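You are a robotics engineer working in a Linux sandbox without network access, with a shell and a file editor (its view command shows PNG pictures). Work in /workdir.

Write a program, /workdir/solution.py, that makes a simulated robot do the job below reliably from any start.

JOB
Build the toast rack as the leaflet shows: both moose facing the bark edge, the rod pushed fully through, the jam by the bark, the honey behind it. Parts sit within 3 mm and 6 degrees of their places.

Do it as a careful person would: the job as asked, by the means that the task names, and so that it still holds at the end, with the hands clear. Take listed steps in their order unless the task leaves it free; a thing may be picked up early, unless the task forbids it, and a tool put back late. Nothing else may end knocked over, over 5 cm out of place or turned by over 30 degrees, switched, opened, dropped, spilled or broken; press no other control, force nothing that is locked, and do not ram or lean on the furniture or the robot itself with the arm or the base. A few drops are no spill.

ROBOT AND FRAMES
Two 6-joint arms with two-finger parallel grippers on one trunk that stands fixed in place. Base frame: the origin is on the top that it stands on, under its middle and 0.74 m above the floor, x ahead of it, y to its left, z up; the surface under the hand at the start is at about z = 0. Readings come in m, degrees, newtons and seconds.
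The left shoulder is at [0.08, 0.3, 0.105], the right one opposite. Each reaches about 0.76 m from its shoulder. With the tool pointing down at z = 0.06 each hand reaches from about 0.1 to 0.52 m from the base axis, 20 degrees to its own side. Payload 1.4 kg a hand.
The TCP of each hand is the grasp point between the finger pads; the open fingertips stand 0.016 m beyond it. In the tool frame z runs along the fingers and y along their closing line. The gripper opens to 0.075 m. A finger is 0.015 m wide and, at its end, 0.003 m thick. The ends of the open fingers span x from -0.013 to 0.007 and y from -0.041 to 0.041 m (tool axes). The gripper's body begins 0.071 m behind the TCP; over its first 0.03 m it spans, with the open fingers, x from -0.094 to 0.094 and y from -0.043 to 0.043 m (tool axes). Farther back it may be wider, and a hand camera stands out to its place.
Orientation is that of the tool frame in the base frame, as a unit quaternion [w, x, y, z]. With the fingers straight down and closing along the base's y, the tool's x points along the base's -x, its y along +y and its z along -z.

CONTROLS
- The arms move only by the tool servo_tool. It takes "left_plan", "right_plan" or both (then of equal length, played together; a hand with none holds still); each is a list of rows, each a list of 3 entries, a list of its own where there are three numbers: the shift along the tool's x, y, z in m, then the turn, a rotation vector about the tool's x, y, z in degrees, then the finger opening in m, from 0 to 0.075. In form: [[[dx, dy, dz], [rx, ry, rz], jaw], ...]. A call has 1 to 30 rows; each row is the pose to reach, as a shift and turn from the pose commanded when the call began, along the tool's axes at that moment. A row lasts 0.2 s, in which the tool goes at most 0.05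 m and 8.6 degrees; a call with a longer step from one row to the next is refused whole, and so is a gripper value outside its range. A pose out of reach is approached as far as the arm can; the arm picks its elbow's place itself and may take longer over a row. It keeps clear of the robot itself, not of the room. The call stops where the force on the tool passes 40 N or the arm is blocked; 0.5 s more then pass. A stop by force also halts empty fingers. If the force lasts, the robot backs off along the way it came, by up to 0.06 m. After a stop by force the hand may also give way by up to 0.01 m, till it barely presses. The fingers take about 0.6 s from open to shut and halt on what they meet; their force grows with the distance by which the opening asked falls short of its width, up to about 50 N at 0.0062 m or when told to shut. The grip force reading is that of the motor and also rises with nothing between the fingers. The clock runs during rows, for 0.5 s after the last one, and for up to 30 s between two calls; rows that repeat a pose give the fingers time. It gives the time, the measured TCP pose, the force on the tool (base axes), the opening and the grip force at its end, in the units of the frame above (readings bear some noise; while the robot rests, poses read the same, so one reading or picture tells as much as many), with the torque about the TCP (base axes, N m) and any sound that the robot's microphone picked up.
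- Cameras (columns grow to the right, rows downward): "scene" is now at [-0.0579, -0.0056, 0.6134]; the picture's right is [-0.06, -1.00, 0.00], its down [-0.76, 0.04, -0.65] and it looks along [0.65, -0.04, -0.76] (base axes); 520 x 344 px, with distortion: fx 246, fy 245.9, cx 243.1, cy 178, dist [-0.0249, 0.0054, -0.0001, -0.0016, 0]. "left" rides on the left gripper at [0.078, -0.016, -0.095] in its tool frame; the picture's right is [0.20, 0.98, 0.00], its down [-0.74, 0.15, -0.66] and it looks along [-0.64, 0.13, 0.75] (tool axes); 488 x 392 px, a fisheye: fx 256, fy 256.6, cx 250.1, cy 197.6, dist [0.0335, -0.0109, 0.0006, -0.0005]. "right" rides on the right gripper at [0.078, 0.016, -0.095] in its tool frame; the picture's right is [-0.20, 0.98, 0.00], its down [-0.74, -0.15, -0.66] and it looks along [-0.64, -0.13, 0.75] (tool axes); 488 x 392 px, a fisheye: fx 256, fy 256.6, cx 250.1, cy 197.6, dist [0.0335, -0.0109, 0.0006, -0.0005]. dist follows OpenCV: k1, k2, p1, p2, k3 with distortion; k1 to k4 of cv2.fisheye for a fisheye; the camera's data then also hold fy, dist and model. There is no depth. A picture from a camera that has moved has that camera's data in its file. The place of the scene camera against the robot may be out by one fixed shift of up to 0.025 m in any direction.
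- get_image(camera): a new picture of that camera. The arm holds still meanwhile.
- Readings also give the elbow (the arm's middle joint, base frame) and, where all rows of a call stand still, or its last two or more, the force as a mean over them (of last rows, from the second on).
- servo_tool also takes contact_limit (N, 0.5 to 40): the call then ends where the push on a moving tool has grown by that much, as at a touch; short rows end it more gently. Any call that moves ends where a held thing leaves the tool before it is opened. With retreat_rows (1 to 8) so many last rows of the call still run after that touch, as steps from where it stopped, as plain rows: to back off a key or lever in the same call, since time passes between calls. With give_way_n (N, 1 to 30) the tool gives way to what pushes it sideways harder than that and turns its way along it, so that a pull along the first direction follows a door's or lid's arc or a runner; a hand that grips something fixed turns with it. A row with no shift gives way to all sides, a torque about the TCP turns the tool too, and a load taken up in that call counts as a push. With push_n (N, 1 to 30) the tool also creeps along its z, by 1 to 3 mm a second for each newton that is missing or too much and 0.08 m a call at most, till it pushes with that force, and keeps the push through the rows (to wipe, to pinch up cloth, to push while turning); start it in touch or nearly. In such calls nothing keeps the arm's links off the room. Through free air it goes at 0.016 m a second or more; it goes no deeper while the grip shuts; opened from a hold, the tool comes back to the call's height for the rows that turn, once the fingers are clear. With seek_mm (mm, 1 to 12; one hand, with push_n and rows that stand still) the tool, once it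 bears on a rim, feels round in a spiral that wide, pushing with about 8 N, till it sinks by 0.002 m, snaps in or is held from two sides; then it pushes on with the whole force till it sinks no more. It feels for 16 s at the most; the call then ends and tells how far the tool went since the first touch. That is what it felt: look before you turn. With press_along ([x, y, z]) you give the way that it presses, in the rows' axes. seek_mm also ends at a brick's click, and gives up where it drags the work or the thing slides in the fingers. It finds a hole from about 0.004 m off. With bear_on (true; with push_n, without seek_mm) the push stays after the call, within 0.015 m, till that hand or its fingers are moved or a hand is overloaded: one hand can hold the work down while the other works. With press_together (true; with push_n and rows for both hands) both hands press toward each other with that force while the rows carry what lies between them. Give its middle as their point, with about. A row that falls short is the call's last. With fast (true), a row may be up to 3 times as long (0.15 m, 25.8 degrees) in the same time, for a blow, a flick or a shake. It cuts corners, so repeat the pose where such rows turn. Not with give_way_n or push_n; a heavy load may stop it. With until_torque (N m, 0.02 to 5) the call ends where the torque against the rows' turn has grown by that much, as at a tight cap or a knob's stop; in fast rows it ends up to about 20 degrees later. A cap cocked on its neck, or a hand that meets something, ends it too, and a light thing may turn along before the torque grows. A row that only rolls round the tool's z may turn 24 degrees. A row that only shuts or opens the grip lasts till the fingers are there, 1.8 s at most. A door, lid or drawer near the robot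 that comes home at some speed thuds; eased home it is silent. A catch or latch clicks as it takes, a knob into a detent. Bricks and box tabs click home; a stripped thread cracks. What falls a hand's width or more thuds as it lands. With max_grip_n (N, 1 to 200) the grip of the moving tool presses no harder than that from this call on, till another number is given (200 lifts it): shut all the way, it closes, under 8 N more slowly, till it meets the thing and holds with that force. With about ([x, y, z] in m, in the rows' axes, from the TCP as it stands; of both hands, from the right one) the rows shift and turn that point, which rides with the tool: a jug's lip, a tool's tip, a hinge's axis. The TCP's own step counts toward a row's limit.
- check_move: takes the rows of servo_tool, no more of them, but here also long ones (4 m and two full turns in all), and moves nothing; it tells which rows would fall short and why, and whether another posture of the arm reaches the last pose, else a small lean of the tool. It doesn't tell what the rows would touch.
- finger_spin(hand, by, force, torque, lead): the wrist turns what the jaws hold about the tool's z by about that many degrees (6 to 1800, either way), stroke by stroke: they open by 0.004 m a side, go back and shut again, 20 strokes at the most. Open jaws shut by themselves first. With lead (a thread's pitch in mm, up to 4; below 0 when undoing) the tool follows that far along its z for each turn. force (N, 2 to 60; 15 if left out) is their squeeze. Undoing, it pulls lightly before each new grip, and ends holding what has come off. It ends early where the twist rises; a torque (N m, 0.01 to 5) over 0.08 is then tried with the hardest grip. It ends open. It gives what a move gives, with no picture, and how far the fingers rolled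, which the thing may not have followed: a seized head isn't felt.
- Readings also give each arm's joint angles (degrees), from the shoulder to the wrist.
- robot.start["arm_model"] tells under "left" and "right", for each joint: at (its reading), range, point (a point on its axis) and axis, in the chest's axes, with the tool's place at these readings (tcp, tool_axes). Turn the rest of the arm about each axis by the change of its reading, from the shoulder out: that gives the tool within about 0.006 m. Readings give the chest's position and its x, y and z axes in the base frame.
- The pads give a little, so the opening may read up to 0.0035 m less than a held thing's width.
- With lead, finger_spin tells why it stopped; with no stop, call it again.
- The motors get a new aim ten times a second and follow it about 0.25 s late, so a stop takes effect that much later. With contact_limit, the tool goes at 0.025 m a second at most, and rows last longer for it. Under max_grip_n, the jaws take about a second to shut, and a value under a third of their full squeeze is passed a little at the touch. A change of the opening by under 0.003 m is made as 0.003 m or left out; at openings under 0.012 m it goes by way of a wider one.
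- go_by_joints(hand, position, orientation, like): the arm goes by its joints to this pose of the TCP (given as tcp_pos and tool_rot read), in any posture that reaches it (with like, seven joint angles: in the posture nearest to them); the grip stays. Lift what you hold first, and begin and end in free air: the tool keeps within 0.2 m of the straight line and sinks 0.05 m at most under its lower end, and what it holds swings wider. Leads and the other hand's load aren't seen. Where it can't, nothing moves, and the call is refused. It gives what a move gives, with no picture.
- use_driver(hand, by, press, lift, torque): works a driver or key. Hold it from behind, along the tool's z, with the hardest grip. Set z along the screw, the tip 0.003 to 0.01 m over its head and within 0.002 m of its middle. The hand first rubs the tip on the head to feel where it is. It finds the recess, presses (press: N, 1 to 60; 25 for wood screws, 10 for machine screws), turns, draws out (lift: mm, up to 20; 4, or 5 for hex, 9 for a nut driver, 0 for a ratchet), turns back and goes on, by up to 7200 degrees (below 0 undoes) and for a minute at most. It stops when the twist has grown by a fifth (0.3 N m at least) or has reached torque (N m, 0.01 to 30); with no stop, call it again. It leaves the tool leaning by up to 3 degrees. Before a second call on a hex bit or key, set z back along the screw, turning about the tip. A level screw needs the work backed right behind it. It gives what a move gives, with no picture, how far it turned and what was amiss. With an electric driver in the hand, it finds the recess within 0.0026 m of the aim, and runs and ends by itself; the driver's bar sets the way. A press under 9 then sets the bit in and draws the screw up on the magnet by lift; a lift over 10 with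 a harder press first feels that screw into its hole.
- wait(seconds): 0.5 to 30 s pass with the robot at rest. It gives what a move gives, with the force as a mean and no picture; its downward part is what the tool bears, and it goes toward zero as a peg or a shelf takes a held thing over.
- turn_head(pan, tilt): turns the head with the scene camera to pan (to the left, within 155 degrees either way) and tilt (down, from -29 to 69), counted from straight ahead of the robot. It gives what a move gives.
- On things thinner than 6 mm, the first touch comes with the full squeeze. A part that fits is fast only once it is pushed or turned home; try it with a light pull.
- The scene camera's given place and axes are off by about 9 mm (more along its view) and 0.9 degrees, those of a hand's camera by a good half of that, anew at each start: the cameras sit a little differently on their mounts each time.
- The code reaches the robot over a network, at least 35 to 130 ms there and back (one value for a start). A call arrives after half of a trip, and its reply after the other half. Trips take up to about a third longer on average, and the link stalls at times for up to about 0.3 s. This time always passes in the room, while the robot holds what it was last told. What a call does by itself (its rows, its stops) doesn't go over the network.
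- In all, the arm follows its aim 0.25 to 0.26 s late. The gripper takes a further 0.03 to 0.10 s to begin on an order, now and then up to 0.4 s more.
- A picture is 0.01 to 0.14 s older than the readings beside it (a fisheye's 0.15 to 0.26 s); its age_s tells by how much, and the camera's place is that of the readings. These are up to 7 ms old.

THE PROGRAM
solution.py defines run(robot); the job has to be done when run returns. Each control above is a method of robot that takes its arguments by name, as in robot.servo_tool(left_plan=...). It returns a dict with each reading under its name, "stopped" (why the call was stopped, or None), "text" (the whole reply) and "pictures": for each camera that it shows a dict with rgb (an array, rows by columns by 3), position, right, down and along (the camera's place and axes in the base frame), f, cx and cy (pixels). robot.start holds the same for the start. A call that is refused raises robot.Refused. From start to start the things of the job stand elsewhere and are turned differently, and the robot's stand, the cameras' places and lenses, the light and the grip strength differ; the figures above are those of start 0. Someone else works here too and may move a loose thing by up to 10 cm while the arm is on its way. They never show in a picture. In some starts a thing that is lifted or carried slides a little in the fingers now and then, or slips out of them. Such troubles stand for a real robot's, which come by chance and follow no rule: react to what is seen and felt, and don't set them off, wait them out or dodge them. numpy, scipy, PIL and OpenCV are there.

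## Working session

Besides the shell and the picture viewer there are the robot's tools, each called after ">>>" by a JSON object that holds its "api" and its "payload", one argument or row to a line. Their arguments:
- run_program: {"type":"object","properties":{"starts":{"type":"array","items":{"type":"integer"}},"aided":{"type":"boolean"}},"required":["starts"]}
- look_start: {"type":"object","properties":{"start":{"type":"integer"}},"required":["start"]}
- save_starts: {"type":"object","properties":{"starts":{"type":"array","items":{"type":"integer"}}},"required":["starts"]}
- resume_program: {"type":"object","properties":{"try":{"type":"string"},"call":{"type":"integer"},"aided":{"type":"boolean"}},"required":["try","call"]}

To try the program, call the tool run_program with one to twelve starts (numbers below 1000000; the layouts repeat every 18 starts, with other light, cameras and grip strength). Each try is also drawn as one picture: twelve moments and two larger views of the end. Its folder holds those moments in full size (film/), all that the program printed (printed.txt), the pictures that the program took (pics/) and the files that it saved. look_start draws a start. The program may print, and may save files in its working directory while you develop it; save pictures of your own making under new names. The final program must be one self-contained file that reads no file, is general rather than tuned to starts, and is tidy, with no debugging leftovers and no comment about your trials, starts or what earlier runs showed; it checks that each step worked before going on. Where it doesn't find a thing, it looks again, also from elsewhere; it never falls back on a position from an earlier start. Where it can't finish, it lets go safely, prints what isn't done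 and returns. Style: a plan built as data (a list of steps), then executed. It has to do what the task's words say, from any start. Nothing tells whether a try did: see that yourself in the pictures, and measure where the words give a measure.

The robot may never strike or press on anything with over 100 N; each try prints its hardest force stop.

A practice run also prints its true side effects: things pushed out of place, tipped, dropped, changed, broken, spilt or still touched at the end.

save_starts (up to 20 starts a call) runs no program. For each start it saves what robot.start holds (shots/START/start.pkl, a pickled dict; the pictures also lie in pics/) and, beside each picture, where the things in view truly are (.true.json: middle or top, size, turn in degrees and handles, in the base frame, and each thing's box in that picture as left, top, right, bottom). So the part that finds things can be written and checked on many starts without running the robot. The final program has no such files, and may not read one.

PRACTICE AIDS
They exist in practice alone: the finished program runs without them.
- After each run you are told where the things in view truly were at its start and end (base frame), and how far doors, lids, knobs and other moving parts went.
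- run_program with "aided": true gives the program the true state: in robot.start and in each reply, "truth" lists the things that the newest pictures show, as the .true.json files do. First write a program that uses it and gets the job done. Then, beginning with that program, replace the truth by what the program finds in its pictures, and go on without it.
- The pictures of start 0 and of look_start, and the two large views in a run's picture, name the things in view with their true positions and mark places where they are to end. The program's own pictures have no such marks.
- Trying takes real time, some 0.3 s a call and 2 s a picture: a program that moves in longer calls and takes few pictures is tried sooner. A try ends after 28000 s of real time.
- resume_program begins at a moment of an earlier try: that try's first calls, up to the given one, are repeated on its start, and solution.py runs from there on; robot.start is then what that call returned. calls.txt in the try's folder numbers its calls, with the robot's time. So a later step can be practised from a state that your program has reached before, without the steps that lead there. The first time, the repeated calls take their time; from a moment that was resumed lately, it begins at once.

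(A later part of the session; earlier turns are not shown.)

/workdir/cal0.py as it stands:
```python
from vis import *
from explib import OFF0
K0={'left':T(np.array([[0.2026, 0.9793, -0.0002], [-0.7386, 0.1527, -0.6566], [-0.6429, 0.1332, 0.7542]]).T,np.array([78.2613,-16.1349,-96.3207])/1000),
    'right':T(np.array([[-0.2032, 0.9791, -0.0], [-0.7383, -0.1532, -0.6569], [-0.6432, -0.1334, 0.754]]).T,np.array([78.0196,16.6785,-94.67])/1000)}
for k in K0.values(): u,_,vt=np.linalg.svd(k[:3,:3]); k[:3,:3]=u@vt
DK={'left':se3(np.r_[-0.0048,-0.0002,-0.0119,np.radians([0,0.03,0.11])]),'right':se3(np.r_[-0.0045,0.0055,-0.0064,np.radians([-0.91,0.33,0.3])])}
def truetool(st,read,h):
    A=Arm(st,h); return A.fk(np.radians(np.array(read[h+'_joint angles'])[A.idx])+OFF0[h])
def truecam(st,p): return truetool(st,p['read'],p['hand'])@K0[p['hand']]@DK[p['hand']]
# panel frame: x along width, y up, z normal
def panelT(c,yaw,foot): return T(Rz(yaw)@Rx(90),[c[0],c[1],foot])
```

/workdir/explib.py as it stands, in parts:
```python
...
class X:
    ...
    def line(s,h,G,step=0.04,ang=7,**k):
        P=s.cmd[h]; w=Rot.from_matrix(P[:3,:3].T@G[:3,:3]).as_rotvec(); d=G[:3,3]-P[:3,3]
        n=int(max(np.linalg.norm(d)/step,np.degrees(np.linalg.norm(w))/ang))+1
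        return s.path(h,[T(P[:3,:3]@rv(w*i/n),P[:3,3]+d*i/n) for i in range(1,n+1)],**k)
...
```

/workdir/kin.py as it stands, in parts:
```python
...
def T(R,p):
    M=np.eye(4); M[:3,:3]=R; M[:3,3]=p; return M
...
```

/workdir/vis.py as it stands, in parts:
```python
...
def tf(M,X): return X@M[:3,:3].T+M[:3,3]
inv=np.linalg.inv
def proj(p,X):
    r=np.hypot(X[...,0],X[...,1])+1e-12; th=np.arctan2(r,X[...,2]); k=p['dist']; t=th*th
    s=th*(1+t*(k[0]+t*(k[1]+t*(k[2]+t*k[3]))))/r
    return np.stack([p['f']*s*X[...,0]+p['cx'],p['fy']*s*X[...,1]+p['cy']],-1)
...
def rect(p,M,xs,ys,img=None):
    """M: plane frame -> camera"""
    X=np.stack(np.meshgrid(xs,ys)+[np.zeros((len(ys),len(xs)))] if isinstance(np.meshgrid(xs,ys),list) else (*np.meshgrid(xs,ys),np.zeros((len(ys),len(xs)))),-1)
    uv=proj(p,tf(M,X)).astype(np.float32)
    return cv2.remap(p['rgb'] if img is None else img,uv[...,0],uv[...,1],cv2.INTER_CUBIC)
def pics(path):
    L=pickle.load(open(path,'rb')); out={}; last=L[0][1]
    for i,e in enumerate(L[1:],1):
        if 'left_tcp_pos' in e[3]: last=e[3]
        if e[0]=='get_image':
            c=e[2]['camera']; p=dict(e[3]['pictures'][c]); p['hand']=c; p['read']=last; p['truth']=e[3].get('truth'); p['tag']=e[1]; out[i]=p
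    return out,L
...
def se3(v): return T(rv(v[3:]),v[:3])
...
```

View /workdir/v/a.png

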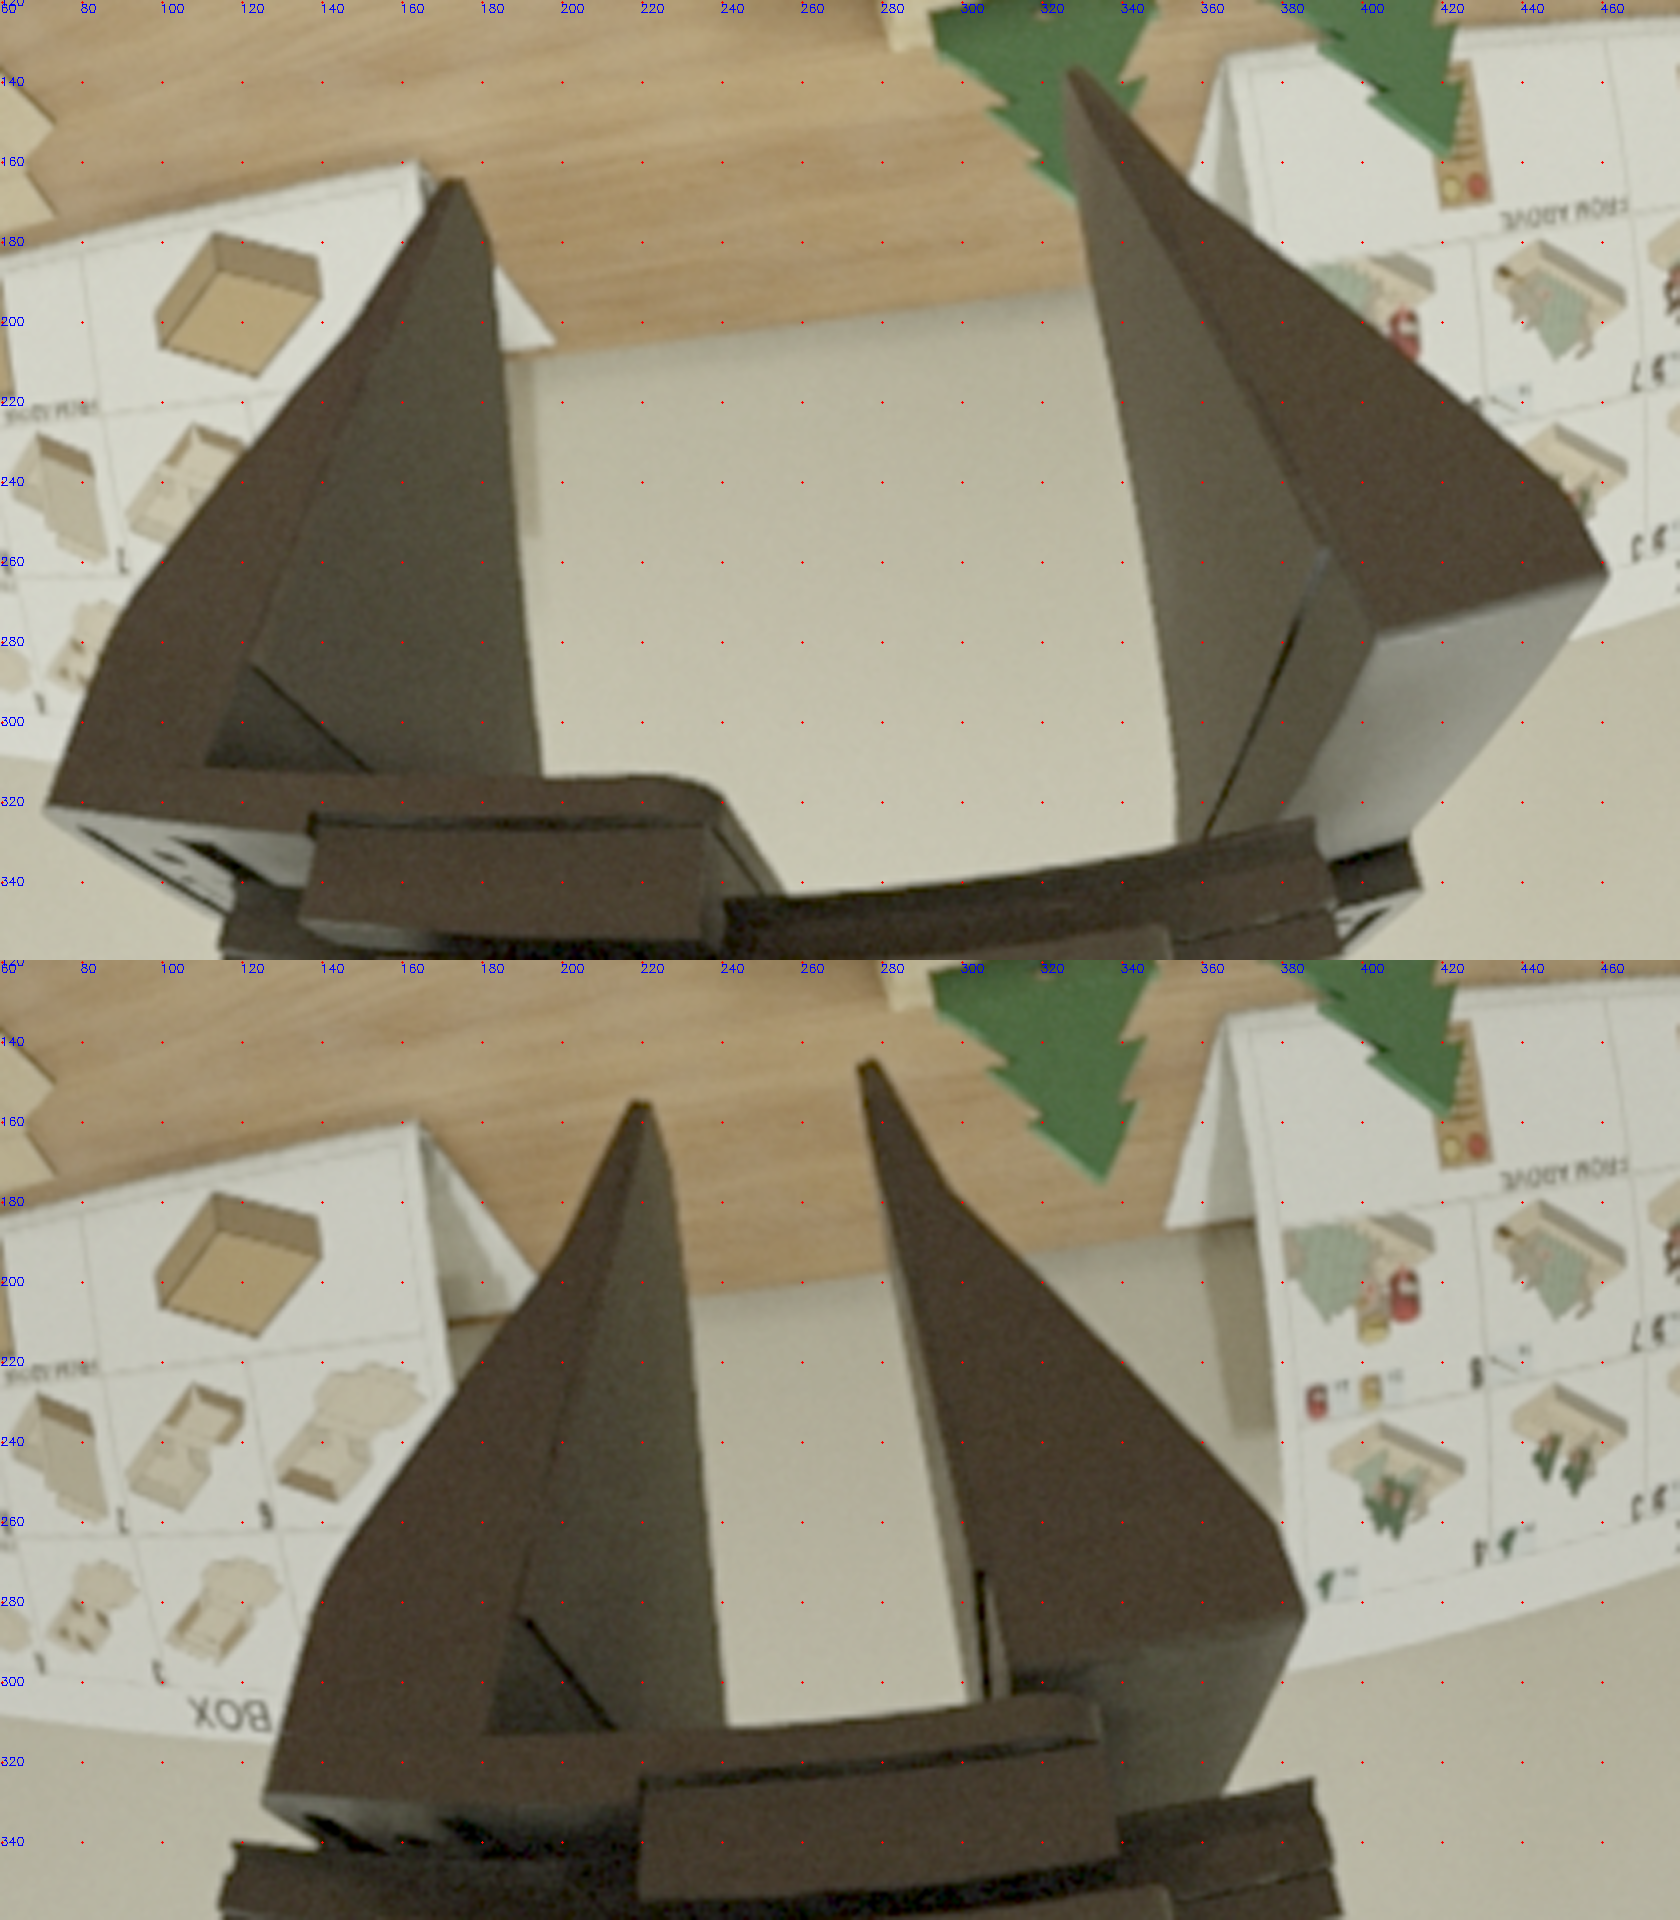

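```bash
cd /workdir; python3 - <<'E'
from cal0 import *
P,L=pics('runs/004_start4/log.pkl'); p=P[130]
K=K0['right']@se3(np.r_[0.0001,0.0078,0.0063,np.radians([-0.59,0.03,-0.04])])
pts={'B tipo':((445,180),(630,142)),'B tipi':((463,180),(650,141)),'B fknee':((490,243),(670,205)),'B fbot':((543,776),(728,766)),'B oknee':((352,320),(562,290)),'B oelb':((122,618),(325,622)),'B base':((46,806),(263,841)),'B nbase':((205,766),(482,772)),'B rack':((722,795),(1095,750)),
'A tipi':((1066,70),(857,103)),'A tipo':((1083,66),(876,98)),'A oknee':((1195,190),(948,225)),'A oelb':((1565,495),(1275,560)),'A corner':((1610,573),(1307,652)),'A icorner':((1378,638),(1012,708))}
for n,(a,b) in pts.items():
    s=-1 if n[0]=='B' else 1
    uv=np.array([a,b])/4-0.5+[60,120]
    f=lambda v:(proj(p,tf(inv(K),np.array([[v[0],s*(v[1]+g/2),v[2]] for g in(0.075,0.0251)])))-uv).ravel()
    r=least_squares(f,[0,0,0]); print(n,(r.x*1000).round(1),r.fun.round(1))
# side views
P,L=pics('runs/005_start0/log.pkl'); st=L[0][1]
res=0.0004; xs=np.arange(0.13,-0.07,-res); ys=np.arange(-0.24,0.04,res); o=[]
for i in(70,132,101):
    p=P[i]; h='left' if p['hand']=='right' else 'right'; Tt=truetool(st,p['read'],h)
    M=inv(truecam(st,p))@Tt@T(np.array([[1,0,0],[0,0,1],[0,-1,0.]]).T,[0,0,0])
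    im=rect(p,M,xs,ys)[:,:,::-1]; im=(255*(im/255.)**0.5).astype(np.uint8)
    for v in range(-60,130,20):
        u=int((0.13-v/1000)/res); cv2.line(im,(u,0),(u,2000),(255,255,0),1); cv2.putText(im,str(v),(u+2,12),0,0.35,(255,0,0),1)
    for v in range(-240,40,20):
        u=int((v/1000+0.24)/res); cv2.line(im,(0,u),(2000,u),(255,255,0),1); cv2.putText(im,str(v),(2,u-2),0,0.35,(255,0,0),1)
    o.append(im)
cv2.imwrite('v/a.png',np.hstack(o))
E
```

```text
B tipo [ 6.5  1.9 10.6] [-0. -0.  0.  0.]
B tipi [ 6.2 -0.6 10.3] [-0.  -0.2  0.   0.2]
B fknee [-3.7 -0.5 10.1] [-0.1 -0.6  0.1  0.6]
B fbot [-50.9   1.7 -42.7] [-0.  -0.1  0.   0.1]
B oknee [  6.8   6.4 -15.9] [ 0.1  0.8 -0.1 -0.7]
B oelb [  3.6  24.7 -51.8] [ 0.   1.2 -0.  -1.1]
B base [  5.6  23.4 -73. ] [-0.2  1.1  0.1 -1. ]
B nbase [  6.7   5.2 -67.7] [ 0.  -0.2  0.   0.2]
B rack [  3.3 -36.  -68.5] [-0.  -0.3  0.   0.3]
A tipi [7.2 0.9 9.2] [ 0.   0.1 -0.  -0.1]
A tipo [ 6.9  3.2 10.1] [ 0.   0.1 -0.  -0.1]
A oknee [  6.9   7.9 -16.4] [-0.  -0.3  0.   0.3]
A oelb [  6.4  25.9 -58.4] [-0.1 -0.4  0.1  0.4]
A corner [  7.   25.6 -66.1] [-0.1 -0.3  0.1  0.2]
A icorner [  7.2   5.7 -66.3] [-0.  -0.1  0.   0.1]
```

View /workdir/v/a.png

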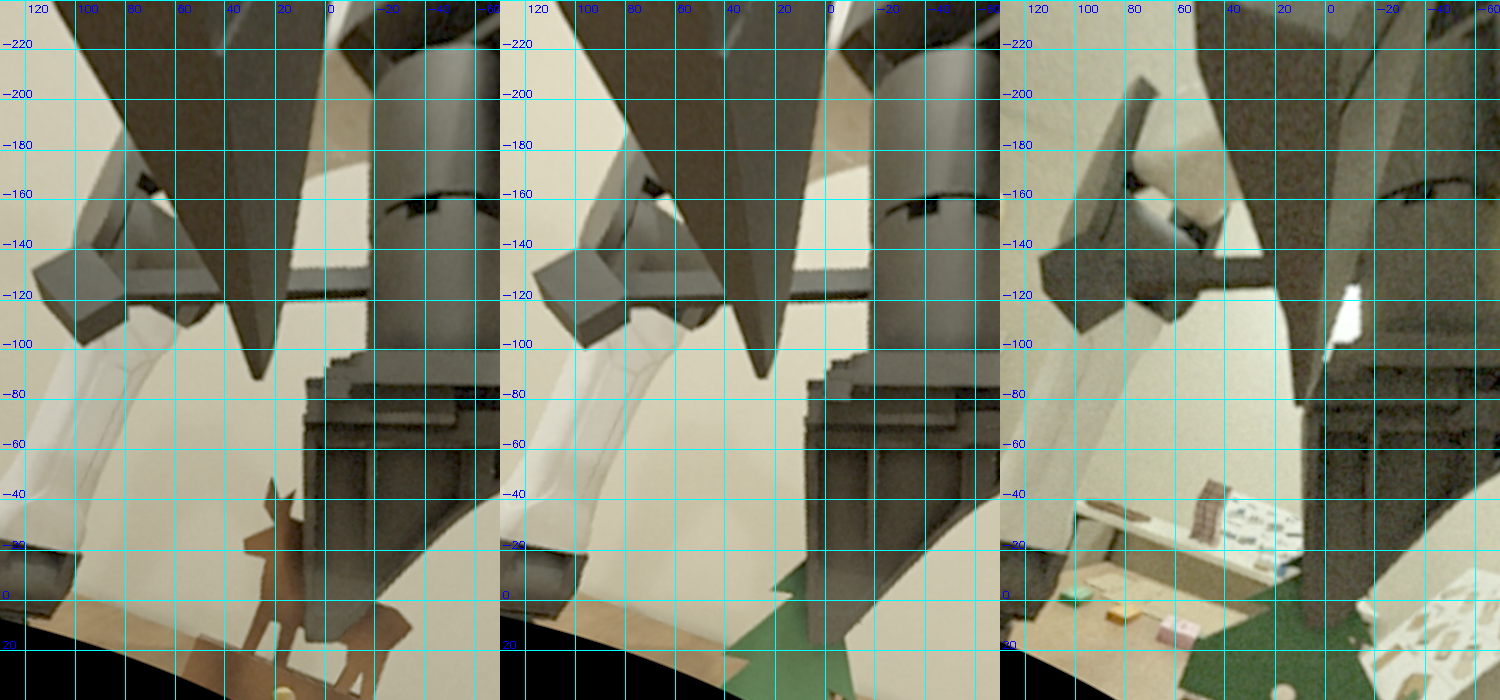

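```bash
cd /workdir; ls; ls runs; cat kin.py; cat explib.py
```

```text
blk0.pkl
blockfit.py
cal0.py
calfit0.py
calfit1.py
calfit2.py
calg.py
e1.py
e2.py
e3.py
explib.py
kin.py
pics
runs
sheet.py
shots
solution.py
start0
up.py
v
vis.py
002_start2
003_start0
004_start0
004_start4
005_start0
import numpy as np
from scipy.spatial.transform import Rotation as Rot
def quat(q): return Rot.from_quat([q[1],q[2],q[3],q[0]]).as_matrix()
def T(R,p):
    M=np.eye(4); M[:3,:3]=R; M[:3,3]=p; return M
def rv(v): return Rot.from_rotvec(v).as_matrix()
class Arm:
    def __init__(s,start,hand):
        m=start['arm_model'][hand]; c=np.array(start['chest position'])
        s.idx=[0,1,3,4,5,6]
        s.at=np.radians(np.array(m['at'])[s.idx]); s.rng=np.radians(np.array(m['range'])[s.idx])
        s.pt=np.array(m['point'])[s.idx]+c; a=np.array(m['axis'])[s.idx]; s.ax=a/np.linalg.norm(a,axis=1)[:,None]
        R=np.array(m['tool_axes']).T; u,_,vt=np.linalg.svd(R)
        s.T0=T(u@vt,np.array(m['tcp'])+c)
    def fk(s,q,jac=False):
        M=np.eye(4); ax=[];pt=[]
        for i in range(6):
            ax.append(M[:3,:3]@s.ax[i]); pt.append(M[:3,:3]@s.pt[i]+M[:3,3])
            R=rv(s.ax[i]*(q[i]-s.at[i])); M=M@T(R,s.pt[i]-R@s.pt[i])
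        M=M@s.T0
        if not jac: return M
        ax=np.array(ax);pt=np.array(pt)
        return M,np.vstack([np.cross(ax,M[:3,3]-pt).T,ax.T])
    def ik(s,Tg,q0=None):
        q=(s.at if q0 is None else q0).copy()
        for k in range(60):
            M,J=s.fk(q,True)
            e=np.r_[Tg[:3,3]-M[:3,3],Rot.from_matrix(Tg[:3,:3]@M[:3,:3].T).as_rotvec()]
            if np.abs(e).max()<1e-5: break
            d=np.linalg.solve(J.T@J+1e-5*np.eye(6),J.T@e); q+=d*min(1,0.4/np.abs(d).max())
        return q,np.abs(e).max()<1e-3
DOWN=np.diag([-1.,1,-1])
def Rz(d): return rv([0,0,np.radians(d)])
def Ry(d): return rv([0,np.radians(d),0])
def Rx(d): return rv([np.radians(d),0,0])
from kin import *
import pickle, time
CAM={'left':([0.078,-0.016,-0.095],[0.20,0.98,0.0],[-0.74,0.15,-0.66],[-0.64,0.13,0.75]),
     'right':([0.078,0.016,-0.095],[-0.20,0.98,0.0],[-0.74,-0.15,-0.66],[-0.64,-0.13,0.75])}
def camT(h):
    p,r,d,a=CAM[h]; R=np.array([r,d,a]).T; u,_,vt=np.linalg.svd(R); return T(u@vt,p)
class X:
    verbose=False
    def __init__(s,robot):
        s.r=robot; s.last=robot.start; s.log=[('start',robot.start)]
        s.arm={h:Arm(robot.start,h) for h in('left','right')}
        s.jaw={'left':0.075,'right':0.075}; s.cmd={h:s.pose(h) for h in s.arm}
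    def pose(s,h): return T(quat(s.last[h+'_tool_rot']),s.last[h+'_tcp_pos'])
    def q(s,h): return np.radians(np.array(s.last[h+'_joint angles'])[[0,1,3,4,5,6]])
    def call(s,name,tag='',**k):
        t=time.time(); r=getattr(s.r,name)(**k)
        if 'left_tcp_pos' in r: s.last={**s.last,**r}
        s.log.append((name,tag,k,r,{h:v.copy() for h,v in s.cmd.items()})); return r
    def path(s,h,poses,**k):
        for i in range(0,len(poses),30):
            inv=np.linalg.inv(s.cmd[h]); rows=[]
            for P in poses[i:i+30]:
                D=inv@P; rows.append([D[:3,3].tolist(),np.degrees(Rot.from_matrix(D[:3,:3]).as_rotvec()).tolist(),s.jaw[h]])
            r=s.call('servo_tool',**{h+'_plan':rows},**k); s.cmd[h]=poses[i:i+30][-1]
            short=[(a,b) for a,b in r.items() if 'out of reach' in a]
            if r['stopped'] or short: print('STOP',r['stopped'],short); s.cmd[h]=s.pose(h); break
        s.log[-1][4][h]=s.cmd[h].copy()
        e=np.linalg.inv(s.cmd[h])@s.pose(h)
        if s.verbose: print(h,'at',np.round(s.pose(h)[:3,3],4),'err',np.round((s.pose(h)[:3,3]-s.cmd[h][:3,3])*1000,1),np.round(np.degrees(Rot.from_matrix(e[:3,:3]).as_rotvec()),1),'q',np.round(np.degrees(s.q(h)),1),'F',s.last[h+'_ft_force'])
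        return r
    def line(s,h,G,step=0.04,ang=7,**k):
        P=s.cmd[h]; w=Rot.from_matrix(P[:3,:3].T@G[:3,:3]).as_rotvec(); d=G[:3,3]-P[:3,3]
        n=int(max(np.linalg.norm(d)/step,np.degrees(np.linalg.norm(w))/ang))+1
        return s.path(h,[T(P[:3,:3]@rv(w*i/n),P[:3,3]+d*i/n) for i in range(1,n+1)],**k)
    def ok(s,h,G):
        A=s.arm[h]; q,ok=A.ik(G,s.q(h)); return q,ok and np.all(q>A.rng[:,0]) and np.all(q<A.rng[:,1])
    def joint(s,h,G):
        A=s.arm[h]; q,ok=s.ok(h,G)
        if not ok: print('unreachable',np.round(G[:3,3],3),np.round(np.degrees(q))); return None
        q0,_=A.ik(s.cmd[h],s.q(h))
        for n in range(1,200):
            Ps=[A.fk(q0+(q-q0)*i/n) for i in range(n+1)]
            if all(np.linalg.norm(a[:3,3]-b[:3,3])<0.04 and np.degrees(Rot.from_matrix(a[:3,:3].T@b[:3,:3]).magnitude())<7.5 for a,b in zip(Ps,Ps[1:])): break
        return s.path(h,Ps[1:])
    def pic(s,c,tag=''):
        r=s.call('get_image',tag,camera=c); return r['pictures'][c]
    def save(s,name='log.pkl'): pickle.dump(s.log,open(name,'wb'))
def tool(p,yaw=0,tilt=0,az=None):
    """fingers lean by tilt toward azimuth az (default: yaw)"""
    az=yaw if az is None else az
    return T(Rz(az)@Ry(-tilt)@Rz(yaw-az)@DOWN,p)
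OFF0={'left':np.radians([0.29,0.98,-0.32,0.66,2.83,2.15]),'right':np.radians([1.22,0.3,-0.05,-1.49,1.19,-2.83])}
def toread(x,h,G):
    A=x.arm[h]; q,ok=A.ik(G,x.q(h)); return A.fk(q-OFF0[h])
def thing(x,name,near=None):
    c=[t for t in x.last['truth'] if name in t['name']]
    return c[0] if near is None else min(c,key=lambda t:np.linalg.norm(np.array(t['centre'][:2])-near))
```

```bash
cd /workdir; cat vis.py; cat blockfit.py; cat cal0.py; cat sheet.py; cat e3.py
```

```text
import numpy as np, cv2, pickle
from kin import *
np.set_printoptions(precision=4,suppress=True,linewidth=200)
def campose(p):
    R=np.array([p['right'],p['down'],p['along']]).T; u,_,vt=np.linalg.svd(R); return T(u@vt,p['position'])
def tf(M,X): return X@M[:3,:3].T+M[:3,3]
inv=np.linalg.inv
def proj(p,X):
    r=np.hypot(X[...,0],X[...,1])+1e-12; th=np.arctan2(r,X[...,2]); k=p['dist']; t=th*th
    s=th*(1+t*(k[0]+t*(k[1]+t*(k[2]+t*k[3]))))/r
    return np.stack([p['f']*s*X[...,0]+p['cx'],p['fy']*s*X[...,1]+p['cy']],-1)
def rays(p,uv):
    uv=np.asarray(uv,float); x=(uv[...,0]-p['cx'])/p['f']; y=(uv[...,1]-p['cy'])/p['fy']; d=np.hypot(x,y)+1e-12; th=d.copy(); k=p['dist']
    for _ in range(6):
        t=th*th; th=d/(1+t*(k[0]+t*(k[1]+t*(k[2]+t*k[3]))))
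    return np.stack([np.sin(th)*x/d,np.sin(th)*y/d,np.cos(th)],-1)
def rect(p,M,xs,ys,img=None):
    """M: plane frame -> camera"""
    X=np.stack(np.meshgrid(xs,ys)+[np.zeros((len(ys),len(xs)))] if isinstance(np.meshgrid(xs,ys),list) else (*np.meshgrid(xs,ys),np.zeros((len(ys),len(xs)))),-1)
    uv=proj(p,tf(M,X)).astype(np.float32)
    return cv2.remap(p['rgb'] if img is None else img,uv[...,0],uv[...,1],cv2.INTER_CUBIC)
def pics(path):
    L=pickle.load(open(path,'rb')); out={}; last=L[0][1]
    for i,e in enumerate(L[1:],1):
        if 'left_tcp_pos' in e[3]: last=e[3]
        if e[0]=='get_image':
            c=e[2]['camera']; p=dict(e[3]['pictures'][c]); p['hand']=c; p['read']=last; p['truth']=e[3].get('truth'); p['tag']=e[1]; out[i]=p
    return out,L
from scipy.optimize import least_squares
from scipy.ndimage import map_coordinates
def se3(v): return T(rv(v[3:]),v[:3])
def samp(img,uv): return map_coordinates(img,[uv[...,1],uv[...,0]],order=1,mode='nearest')
def gray(p):
    if 'g' not in p: p['g']=cv2.GaussianBlur((p['rgb'].astype(np.float32)@np.array([.4,.45,.15],np.float32)),(0,0),0.6)
    return p['g']
def search(p,g,M,X,Tn,N,rng,rel=True):
    """X points, Tn tangents, N points to the bright side. returns uv, normal, strength"""
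    uv=proj(p,tf(M,X)); t=proj(p,tf(M,X+Tn*1e-4))-uv; t/=np.linalg.norm(t,axis=1)[:,None]+1e-12
    n=np.stack([-t[:,1],t[:,0]],1); n*=np.sign(((proj(p,tf(M,X+N*1e-4))-uv)*n).sum(1))[:,None]
    s=np.arange(-rng-1,rng+1.01,0.25)
    pr=sum(samp(g,uv[:,None]+n[:,None]*s[None,:,None]+t[:,None]*k) for k in(-0.7,0,0.7))/3
    d=pr[:,8:]-pr[:,:-8]; ss=s[4:-4]
    k=np.argmax(d*np.exp(-0.5*(ss/(rng*1.0))**2),1)
    r=np.arange(len(k))
    for _ in range(4):
        kl=np.maximum(k-1,0);kr=np.minimum(k+1,len(ss)-1)
        k=np.where(d[r,kl]>d[r,k],kl,np.where(d[r,kr]>d[r,k],kr,k))
    kk=np.clip(k,1,len(ss)-2); a,b,c=d[r,kk-1],d[r,kk],d[r,kk+1]
    off=ss[kk]+0.25*np.clip(0.5*(a-c)/(a-2*b+c-1e-9),-1,1)
    st=b/(pr[r,kk+8]+10) if rel else b
    H,W=g.shape
    ok=(k==kk)&(uv[:,0]>4)&(uv[:,0]<W-5)&(uv[:,1]>4)&(uv[:,1]<H-5)&(np.hypot(uv[:,0]-p['cx'],uv[:,1]-p['cy'])<255)
    return uv+n*off[:,None],n,st*ok
def poly_edges(V,step,closed=True,trim=0.001):
    V=np.asarray(V,float); X=[];Tn=[]
    for a,b in zip(V,np.roll(V,-1,0)) if closed else zip(V[:-1],V[1:]):
        L=np.linalg.norm(b-a); t=(b-a)/L; n=max(1,int(round((L-2*trim)/step)))
        for u in (np.arange(n)+0.5)/n: X.append(a+t*(trim+u*(L-2*trim))); Tn.append(t)
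    return np.array(X),np.array(Tn)
from vis import *
def block(g):
    x0,pitch,sl,sw,yc,wx,wy1,wy2,wr,yb,yf,xa,xb=g
    X=[];Tn=[];K=[]
    for i in range(7):
        c=x0+i*pitch
        for sx in(-1,1):
            for u in np.linspace(-0.42,0.42,8): X.append([c+sx*sw/2,yc+u*sl,0]);Tn.append([0,sx,0]);K.append(0)
            for u in (-0.15,0.15): X.append([c+u*sw,yc+sx*sl/2,0]);Tn.append([-sx,0,0]);K.append(1)
    for wy in(wy1,wy2):
        for a in np.arange(0,6.28,6.283/28): X.append([wx+wr*np.cos(a),wy+wr*np.sin(a),0]);Tn.append([-np.sin(a),np.cos(a),0]);K.append(2)
    for u in np.linspace(-0.12,0.12,25):
        X.append([u,yb,0]);Tn.append([-1,0,0]);K.append(3)
        X.append([u,yf,0]);Tn.append([1,0,0]);K.append(4)
    for u in np.linspace(-0.05,0.05,12):
        X.append([xa,u,0]);Tn.append([0,1,0]);K.append(5)
        X.append([xb,u,0]);Tn.append([0,-1,0]);K.append(5)
    X=np.array(X);Tn=np.array(Tn,float); return X,Tn,np.cross(Tn,[0,0,1.]),np.array(K)
G0=np.array([-0.042,0.026,0.039,0.007,0.003,-0.096,-0.024,0.031,0.0205,-0.054,0.061,-0.1325,0.1325])
def coarse(p,M,g=G0):
    res=0.001; xs=np.arange(-0.18,0.18,res); ys=np.arange(-0.11,0.11,res)
    im=np.log(rect(p,M,xs,ys,gray(p)).clip(0)+15); im=im-cv2.GaussianBlur(im,(0,0),6); best=(-9,)
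    for a in np.arange(-8,8.1,1):
      for s in(0.94,0.97,1,1.03,1.06):
        t=np.zeros((120,280),np.float32)
        f=lambda V:np.round((((np.array(V)*s)@Rz(a)[:2,:2].T)/res+[140,60])*16).astype(np.int32)
        for i in range(7):
            c=g[0]+i*g[1]; cv2.fillPoly(t,[f([[c+a_*g[3]/2,g[4]+b_*g[2]/2] for a_,b_ in[(-1,-1),(1,-1),(1,1),(-1,1)]])],-1,cv2.LINE_8,4)
        for wy in g[6:8]: cv2.circle(t,tuple(f([g[5],wy]).tolist()),int(g[8]/res*16),-0.5,-1,cv2.LINE_8,4)
        t=cv2.GaussianBlur(t,(0,0),1); t-=cv2.GaussianBlur(t,(0,0),6)
        r=cv2.matchTemplate(im,t,cv2.TM_CCOEFF_NORMED); _,v,_,l=cv2.minMaxLoc(r)
        if v>best[0]: best=(v,a,s,xs[l[0]+140],ys[l[1]+60])
    v,a,s,x,y=best; M=M@T(Rz(a),[x,y,0]); M[:3,3]/=s; return M,v
def fitpose(p,M,model,rngs=(5,4,3,2,2),thr=0.12):
    X,Tn,N,K=model
    for rng in rngs:
        uv,n,st=search(p,gray(p),M,X,Tn,N,rng); m=st>thr
        f=lambda v:((proj(p,tf(M@se3(v),X[m]))-uv[m])*n[m]).sum(1)
        r=least_squares(f,np.zeros(6),loss='cauchy',f_scale=rng/5,x_scale=[.001]*3+[.01]*3); M=M@se3(r.x)
    return M,m.sum(),np.median(np.abs(r.fun))
if __name__=='__main__':
    P,L=pics('runs/003_start0/log.pkl')
    B=T(Rz(-85),[0.34,-0.002,0.034]); ids=[15,17,19,21,25,41,43,45,47]; Ms={}
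    g=G0.copy()
    for i in ids:
        p=P[i]; M,v=coarse(p,inv(campose(p))@B); Ms[i],n,e=fitpose(p,M,block(g)); print(i,v,n,e)
    free=[0,1,2,3,4,5,6,7,8,9]
    for it in range(4):
        X,Tn,N,K=block(g); obs={}
        for i in ids:
            uv,n,st=search(P[i],gray(P[i]),Ms[i],X,Tn,N,3 if it<2 else 2); obs[i]=(uv,n,st>0.12)
        def f(v):
            gg=g.copy(); gg[free]+=v[:len(free)]; X=block(gg)[0]; o=[]
                uv,n,m=obs[i]; o.append(((proj(P[i],tf(Ms[i]@se3(v[len(free)+6*k:][:6]),X[m]))-uv[m])*n[m]).sum(1))
            return np.concatenate(o)
        r=least_squares(f,np.zeros(len(free)+6*len(ids)),loss='cauchy',f_scale=0.3,x_scale='jac')
        g[free]+=r.x[:len(free)]
        for k,i in enumerate(ids): Ms[i]=Ms[i]@se3(r.x[len(free)+6*k:][:6])
        print(g*1000,np.median(np.abs(r.fun)))
    pickle.dump((g,Ms),open('blk0.pkl','wb'))
    o=[]
    for i in ids:
        p=P[i]; C=B@inv(Ms[i]); C0=campose(p)
        print(i,(C[:3,3]-C0[:3,3])*1000,np.degrees(Rot.from_matrix(C[:3,:3]@C0[:3,:3].T).as_rotvec()))
        o.append(rect(p,Ms[i],np.arange(-0.15,0.15,0.0002),np.arange(0.075,-0.075,-0.0002))[:,:,::-1].astype(float))
    im=np.median(o,0).astype(np.uint8).copy()
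    for x in block(g)[0]: cv2.circle(im,(int((x[0]+0.15)/0.0002),int((0.075-x[1])/0.0002)),1,(0,255,0),-1)
    cv2.imwrite('v/a.png',im)
from vis import *
from explib import OFF0
K0={'left':T(np.array([[0.2026, 0.9793, -0.0002], [-0.7386, 0.1527, -0.6566], [-0.6429, 0.1332, 0.7542]]).T,np.array([78.2613,-16.1349,-96.3207])/1000),
    'right':T(np.array([[-0.2032, 0.9791, -0.0], [-0.7383, -0.1532, -0.6569], [-0.6432, -0.1334, 0.754]]).T,np.array([78.0196,16.6785,-94.67])/1000)}
for k in K0.values(): u,_,vt=np.linalg.svd(k[:3,:3]); k[:3,:3]=u@vt
DK={'left':se3(np.r_[-0.0048,-0.0002,-0.0119,np.radians([0,0.03,0.11])]),'right':se3(np.r_[-0.0045,0.0055,-0.0064,np.radians([-0.91,0.33,0.3])])}
def truetool(st,read,h):
    A=Arm(st,h); return A.fk(np.radians(np.array(read[h+'_joint angles'])[A.idx])+OFF0[h])
def truecam(st,p): return truetool(st,p['read'],p['hand'])@K0[p['hand']]@DK[p['hand']]
# panel frame: x along width, y up, z normal
def panelT(c,yaw,foot): return T(Rz(yaw)@Rx(90),[c[0],c[1],foot])
from vis import *
import sys
def sheet(run,tags,out,cols=4,ids=None,s=1,gam=0.7):
    P,L=pics(run+'/log.pkl'); o=[]
    for i,p in P.items():
        if (ids and i in ids) or (not ids and p['tag'] in tags):
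            im=np.ascontiguousarray(p['rgb'][::-1,::-1,::-1]); im=(255*(im/255.)**gam).astype(np.uint8); im=cv2.resize(im,None,fx=s,fy=s,interpolation=cv2.INTER_CUBIC)
            cv2.putText(im,f"{i} {p['tag']}",(5,25),0,0.7,(0,255,255),2); o.append(im)
    while len(o)%cols: o.append(o[0]*0)
    cv2.imwrite(out,np.vstack([np.hstack(o[r*cols:r*cols+cols]) for r in range(len(o)//cols)]))
if __name__=='__main__': sheet(sys.argv[1],sys.argv[2].split(','),sys.argv[3])
def run(robot):
    x=X(robot); tr=robot.start['truth']
    def find(n,y): return min([t for t in tr if n in t['name']],key=lambda t:abs(t['centre'][1]-y))
    try:
        for h,sg in(('left',1),('right',-1)):
            p=x.pose(h)[:3,3]
            x.line(h,tool([p[0],p[1],0.22],0,20))
            x.joint(h,tool([0.28,sg*0.3,0.22],0,20))
        # front views
        for h,sg in(('left',1),('right',-1)):
            for G in [tool([0.28,sg*0.24,0.16],0,35),tool([0.29,sg*0.23,0.14],0,50),tool([0.29,sg*0.34,0.14],0,50),tool([0.33,sg*0.28,0.17],0,45),tool([0.38,sg*0.24,0.18],0,40),tool([0.38,sg*0.33,0.18],0,40),tool([0.28,sg*0.3,0.22],0,20)]:
                x.joint(h,G); x.pic(h,'front')
        for G in [tool([0.27,-0.28,0.10],0,10),tool([0.25,-0.3,0.10],90,0),tool([0.25,-0.3,0.07],90,0),tool([0.25,-0.26,0.09],-90,0),tool([0.28,-0.3,0.22],0,20)]:
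            x.line('right',T(x.cmd['right'][:3,:3],np.r_[x.cmd['right'][:2,3],0.15])); x.line('right',T(G[:3,:3],np.r_[G[:2,3],0.15])); x.line('right',G); x.pic('right','rod')
        for h,o,sg,n,y,dx,z,tilt in [('left','right',1,'moose end',0.35,0.005,0.075,20),('right','left',-1,'small fir',-0.33,0.0,0.080,20),('left','right',1,'tall fir',0.24,0.0,0.11,20)]:
            t=find(n,y); yaw=t['yaw'] if h=='left' else t['yaw']+180; c=np.array(t['centre']); c[2]=z; c-=Rz(yaw)[:,0]*dx
            G=tool(c,yaw,tilt); x.jaw[h]=0.03
            x.joint(h,toread(x,h,tool(c+[-0.03,0,0.11],yaw,25,yaw*0.3)))
            x.line(h,toread(x,h,T(G[:3,:3],c+[0,0,0.035]-G[:3,2]*0.01))); x.pic(h,'pre')
            x.line(h,toread(x,h,G)); x.pic(h,'at')
            x.jaw[h]=0.0; r=x.path(h,[x.cmd[h]]*4); x.pic(h,'shut'); print(n,'shut',r[h+'_finger_gap'],r[h+'_finger_force'],r[h+'_ft_force'],thing(x,n,c[:2]))
            r=x.line(h,toread(x,h,T(G[:3,:3],c+[0,0,0.022])),step=0.005); x.pic(h,'lift'); print('lift',r[h+'_finger_gap'],r[h+'_ft_force'],thing(x,n,c[:2]))
            x.line(h,toread(x,h,tool(c+[-0.03,0,0.11],yaw,25,yaw*0.3)))
            x.joint(h,toread(x,h,tool([0.3,sg*0.07,0.2],0,20))); x.pic(h,'held')
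            for G2 in [tool([0.3,-sg*0.02,0.22],sg*90,65),tool([0.27,-sg*0.02,0.22],sg*70,60),tool([0.3,-sg*0.02,0.27],sg*90,70),tool([0.23,-sg*0.02,0.26],sg*50,65)]:
                if x.joint(o,G2): x.pic(o,'other')
            x.joint(o,tool([0.28,-sg*0.3,0.22],0,20))
            x.joint(h,toread(x,h,tool(c+[-0.03,0,0.11],yaw,25,yaw*0.3)))
            x.line(h,toread(x,h,T(G[:3,:3],c+[0,0,0.022]))); x.pic(h,'back')
            r=x.line(h,toread(x,h,G),step=0.004); x.pic(h,'down'); print('down',r['stopped'],r[h+'_ft_force'],thing(x,n,c[:2]))
            x.jaw[h]=0.03; x.path(h,[x.cmd[h]]*3)
            x.line(h,toread(x,h,T(G[:3,:3],c+[0,0,0.035]-G[:3,2]*0.01)));x.line(h,toread(x,h,tool(c+[-0.03,0,0.11],yaw,25,yaw*0.3))); x.pic(h,'after')
            x.jaw[h]=0.075; x.joint(h,tool([0.28,sg*0.3,0.22],0,20))
    finally: x.save()
```

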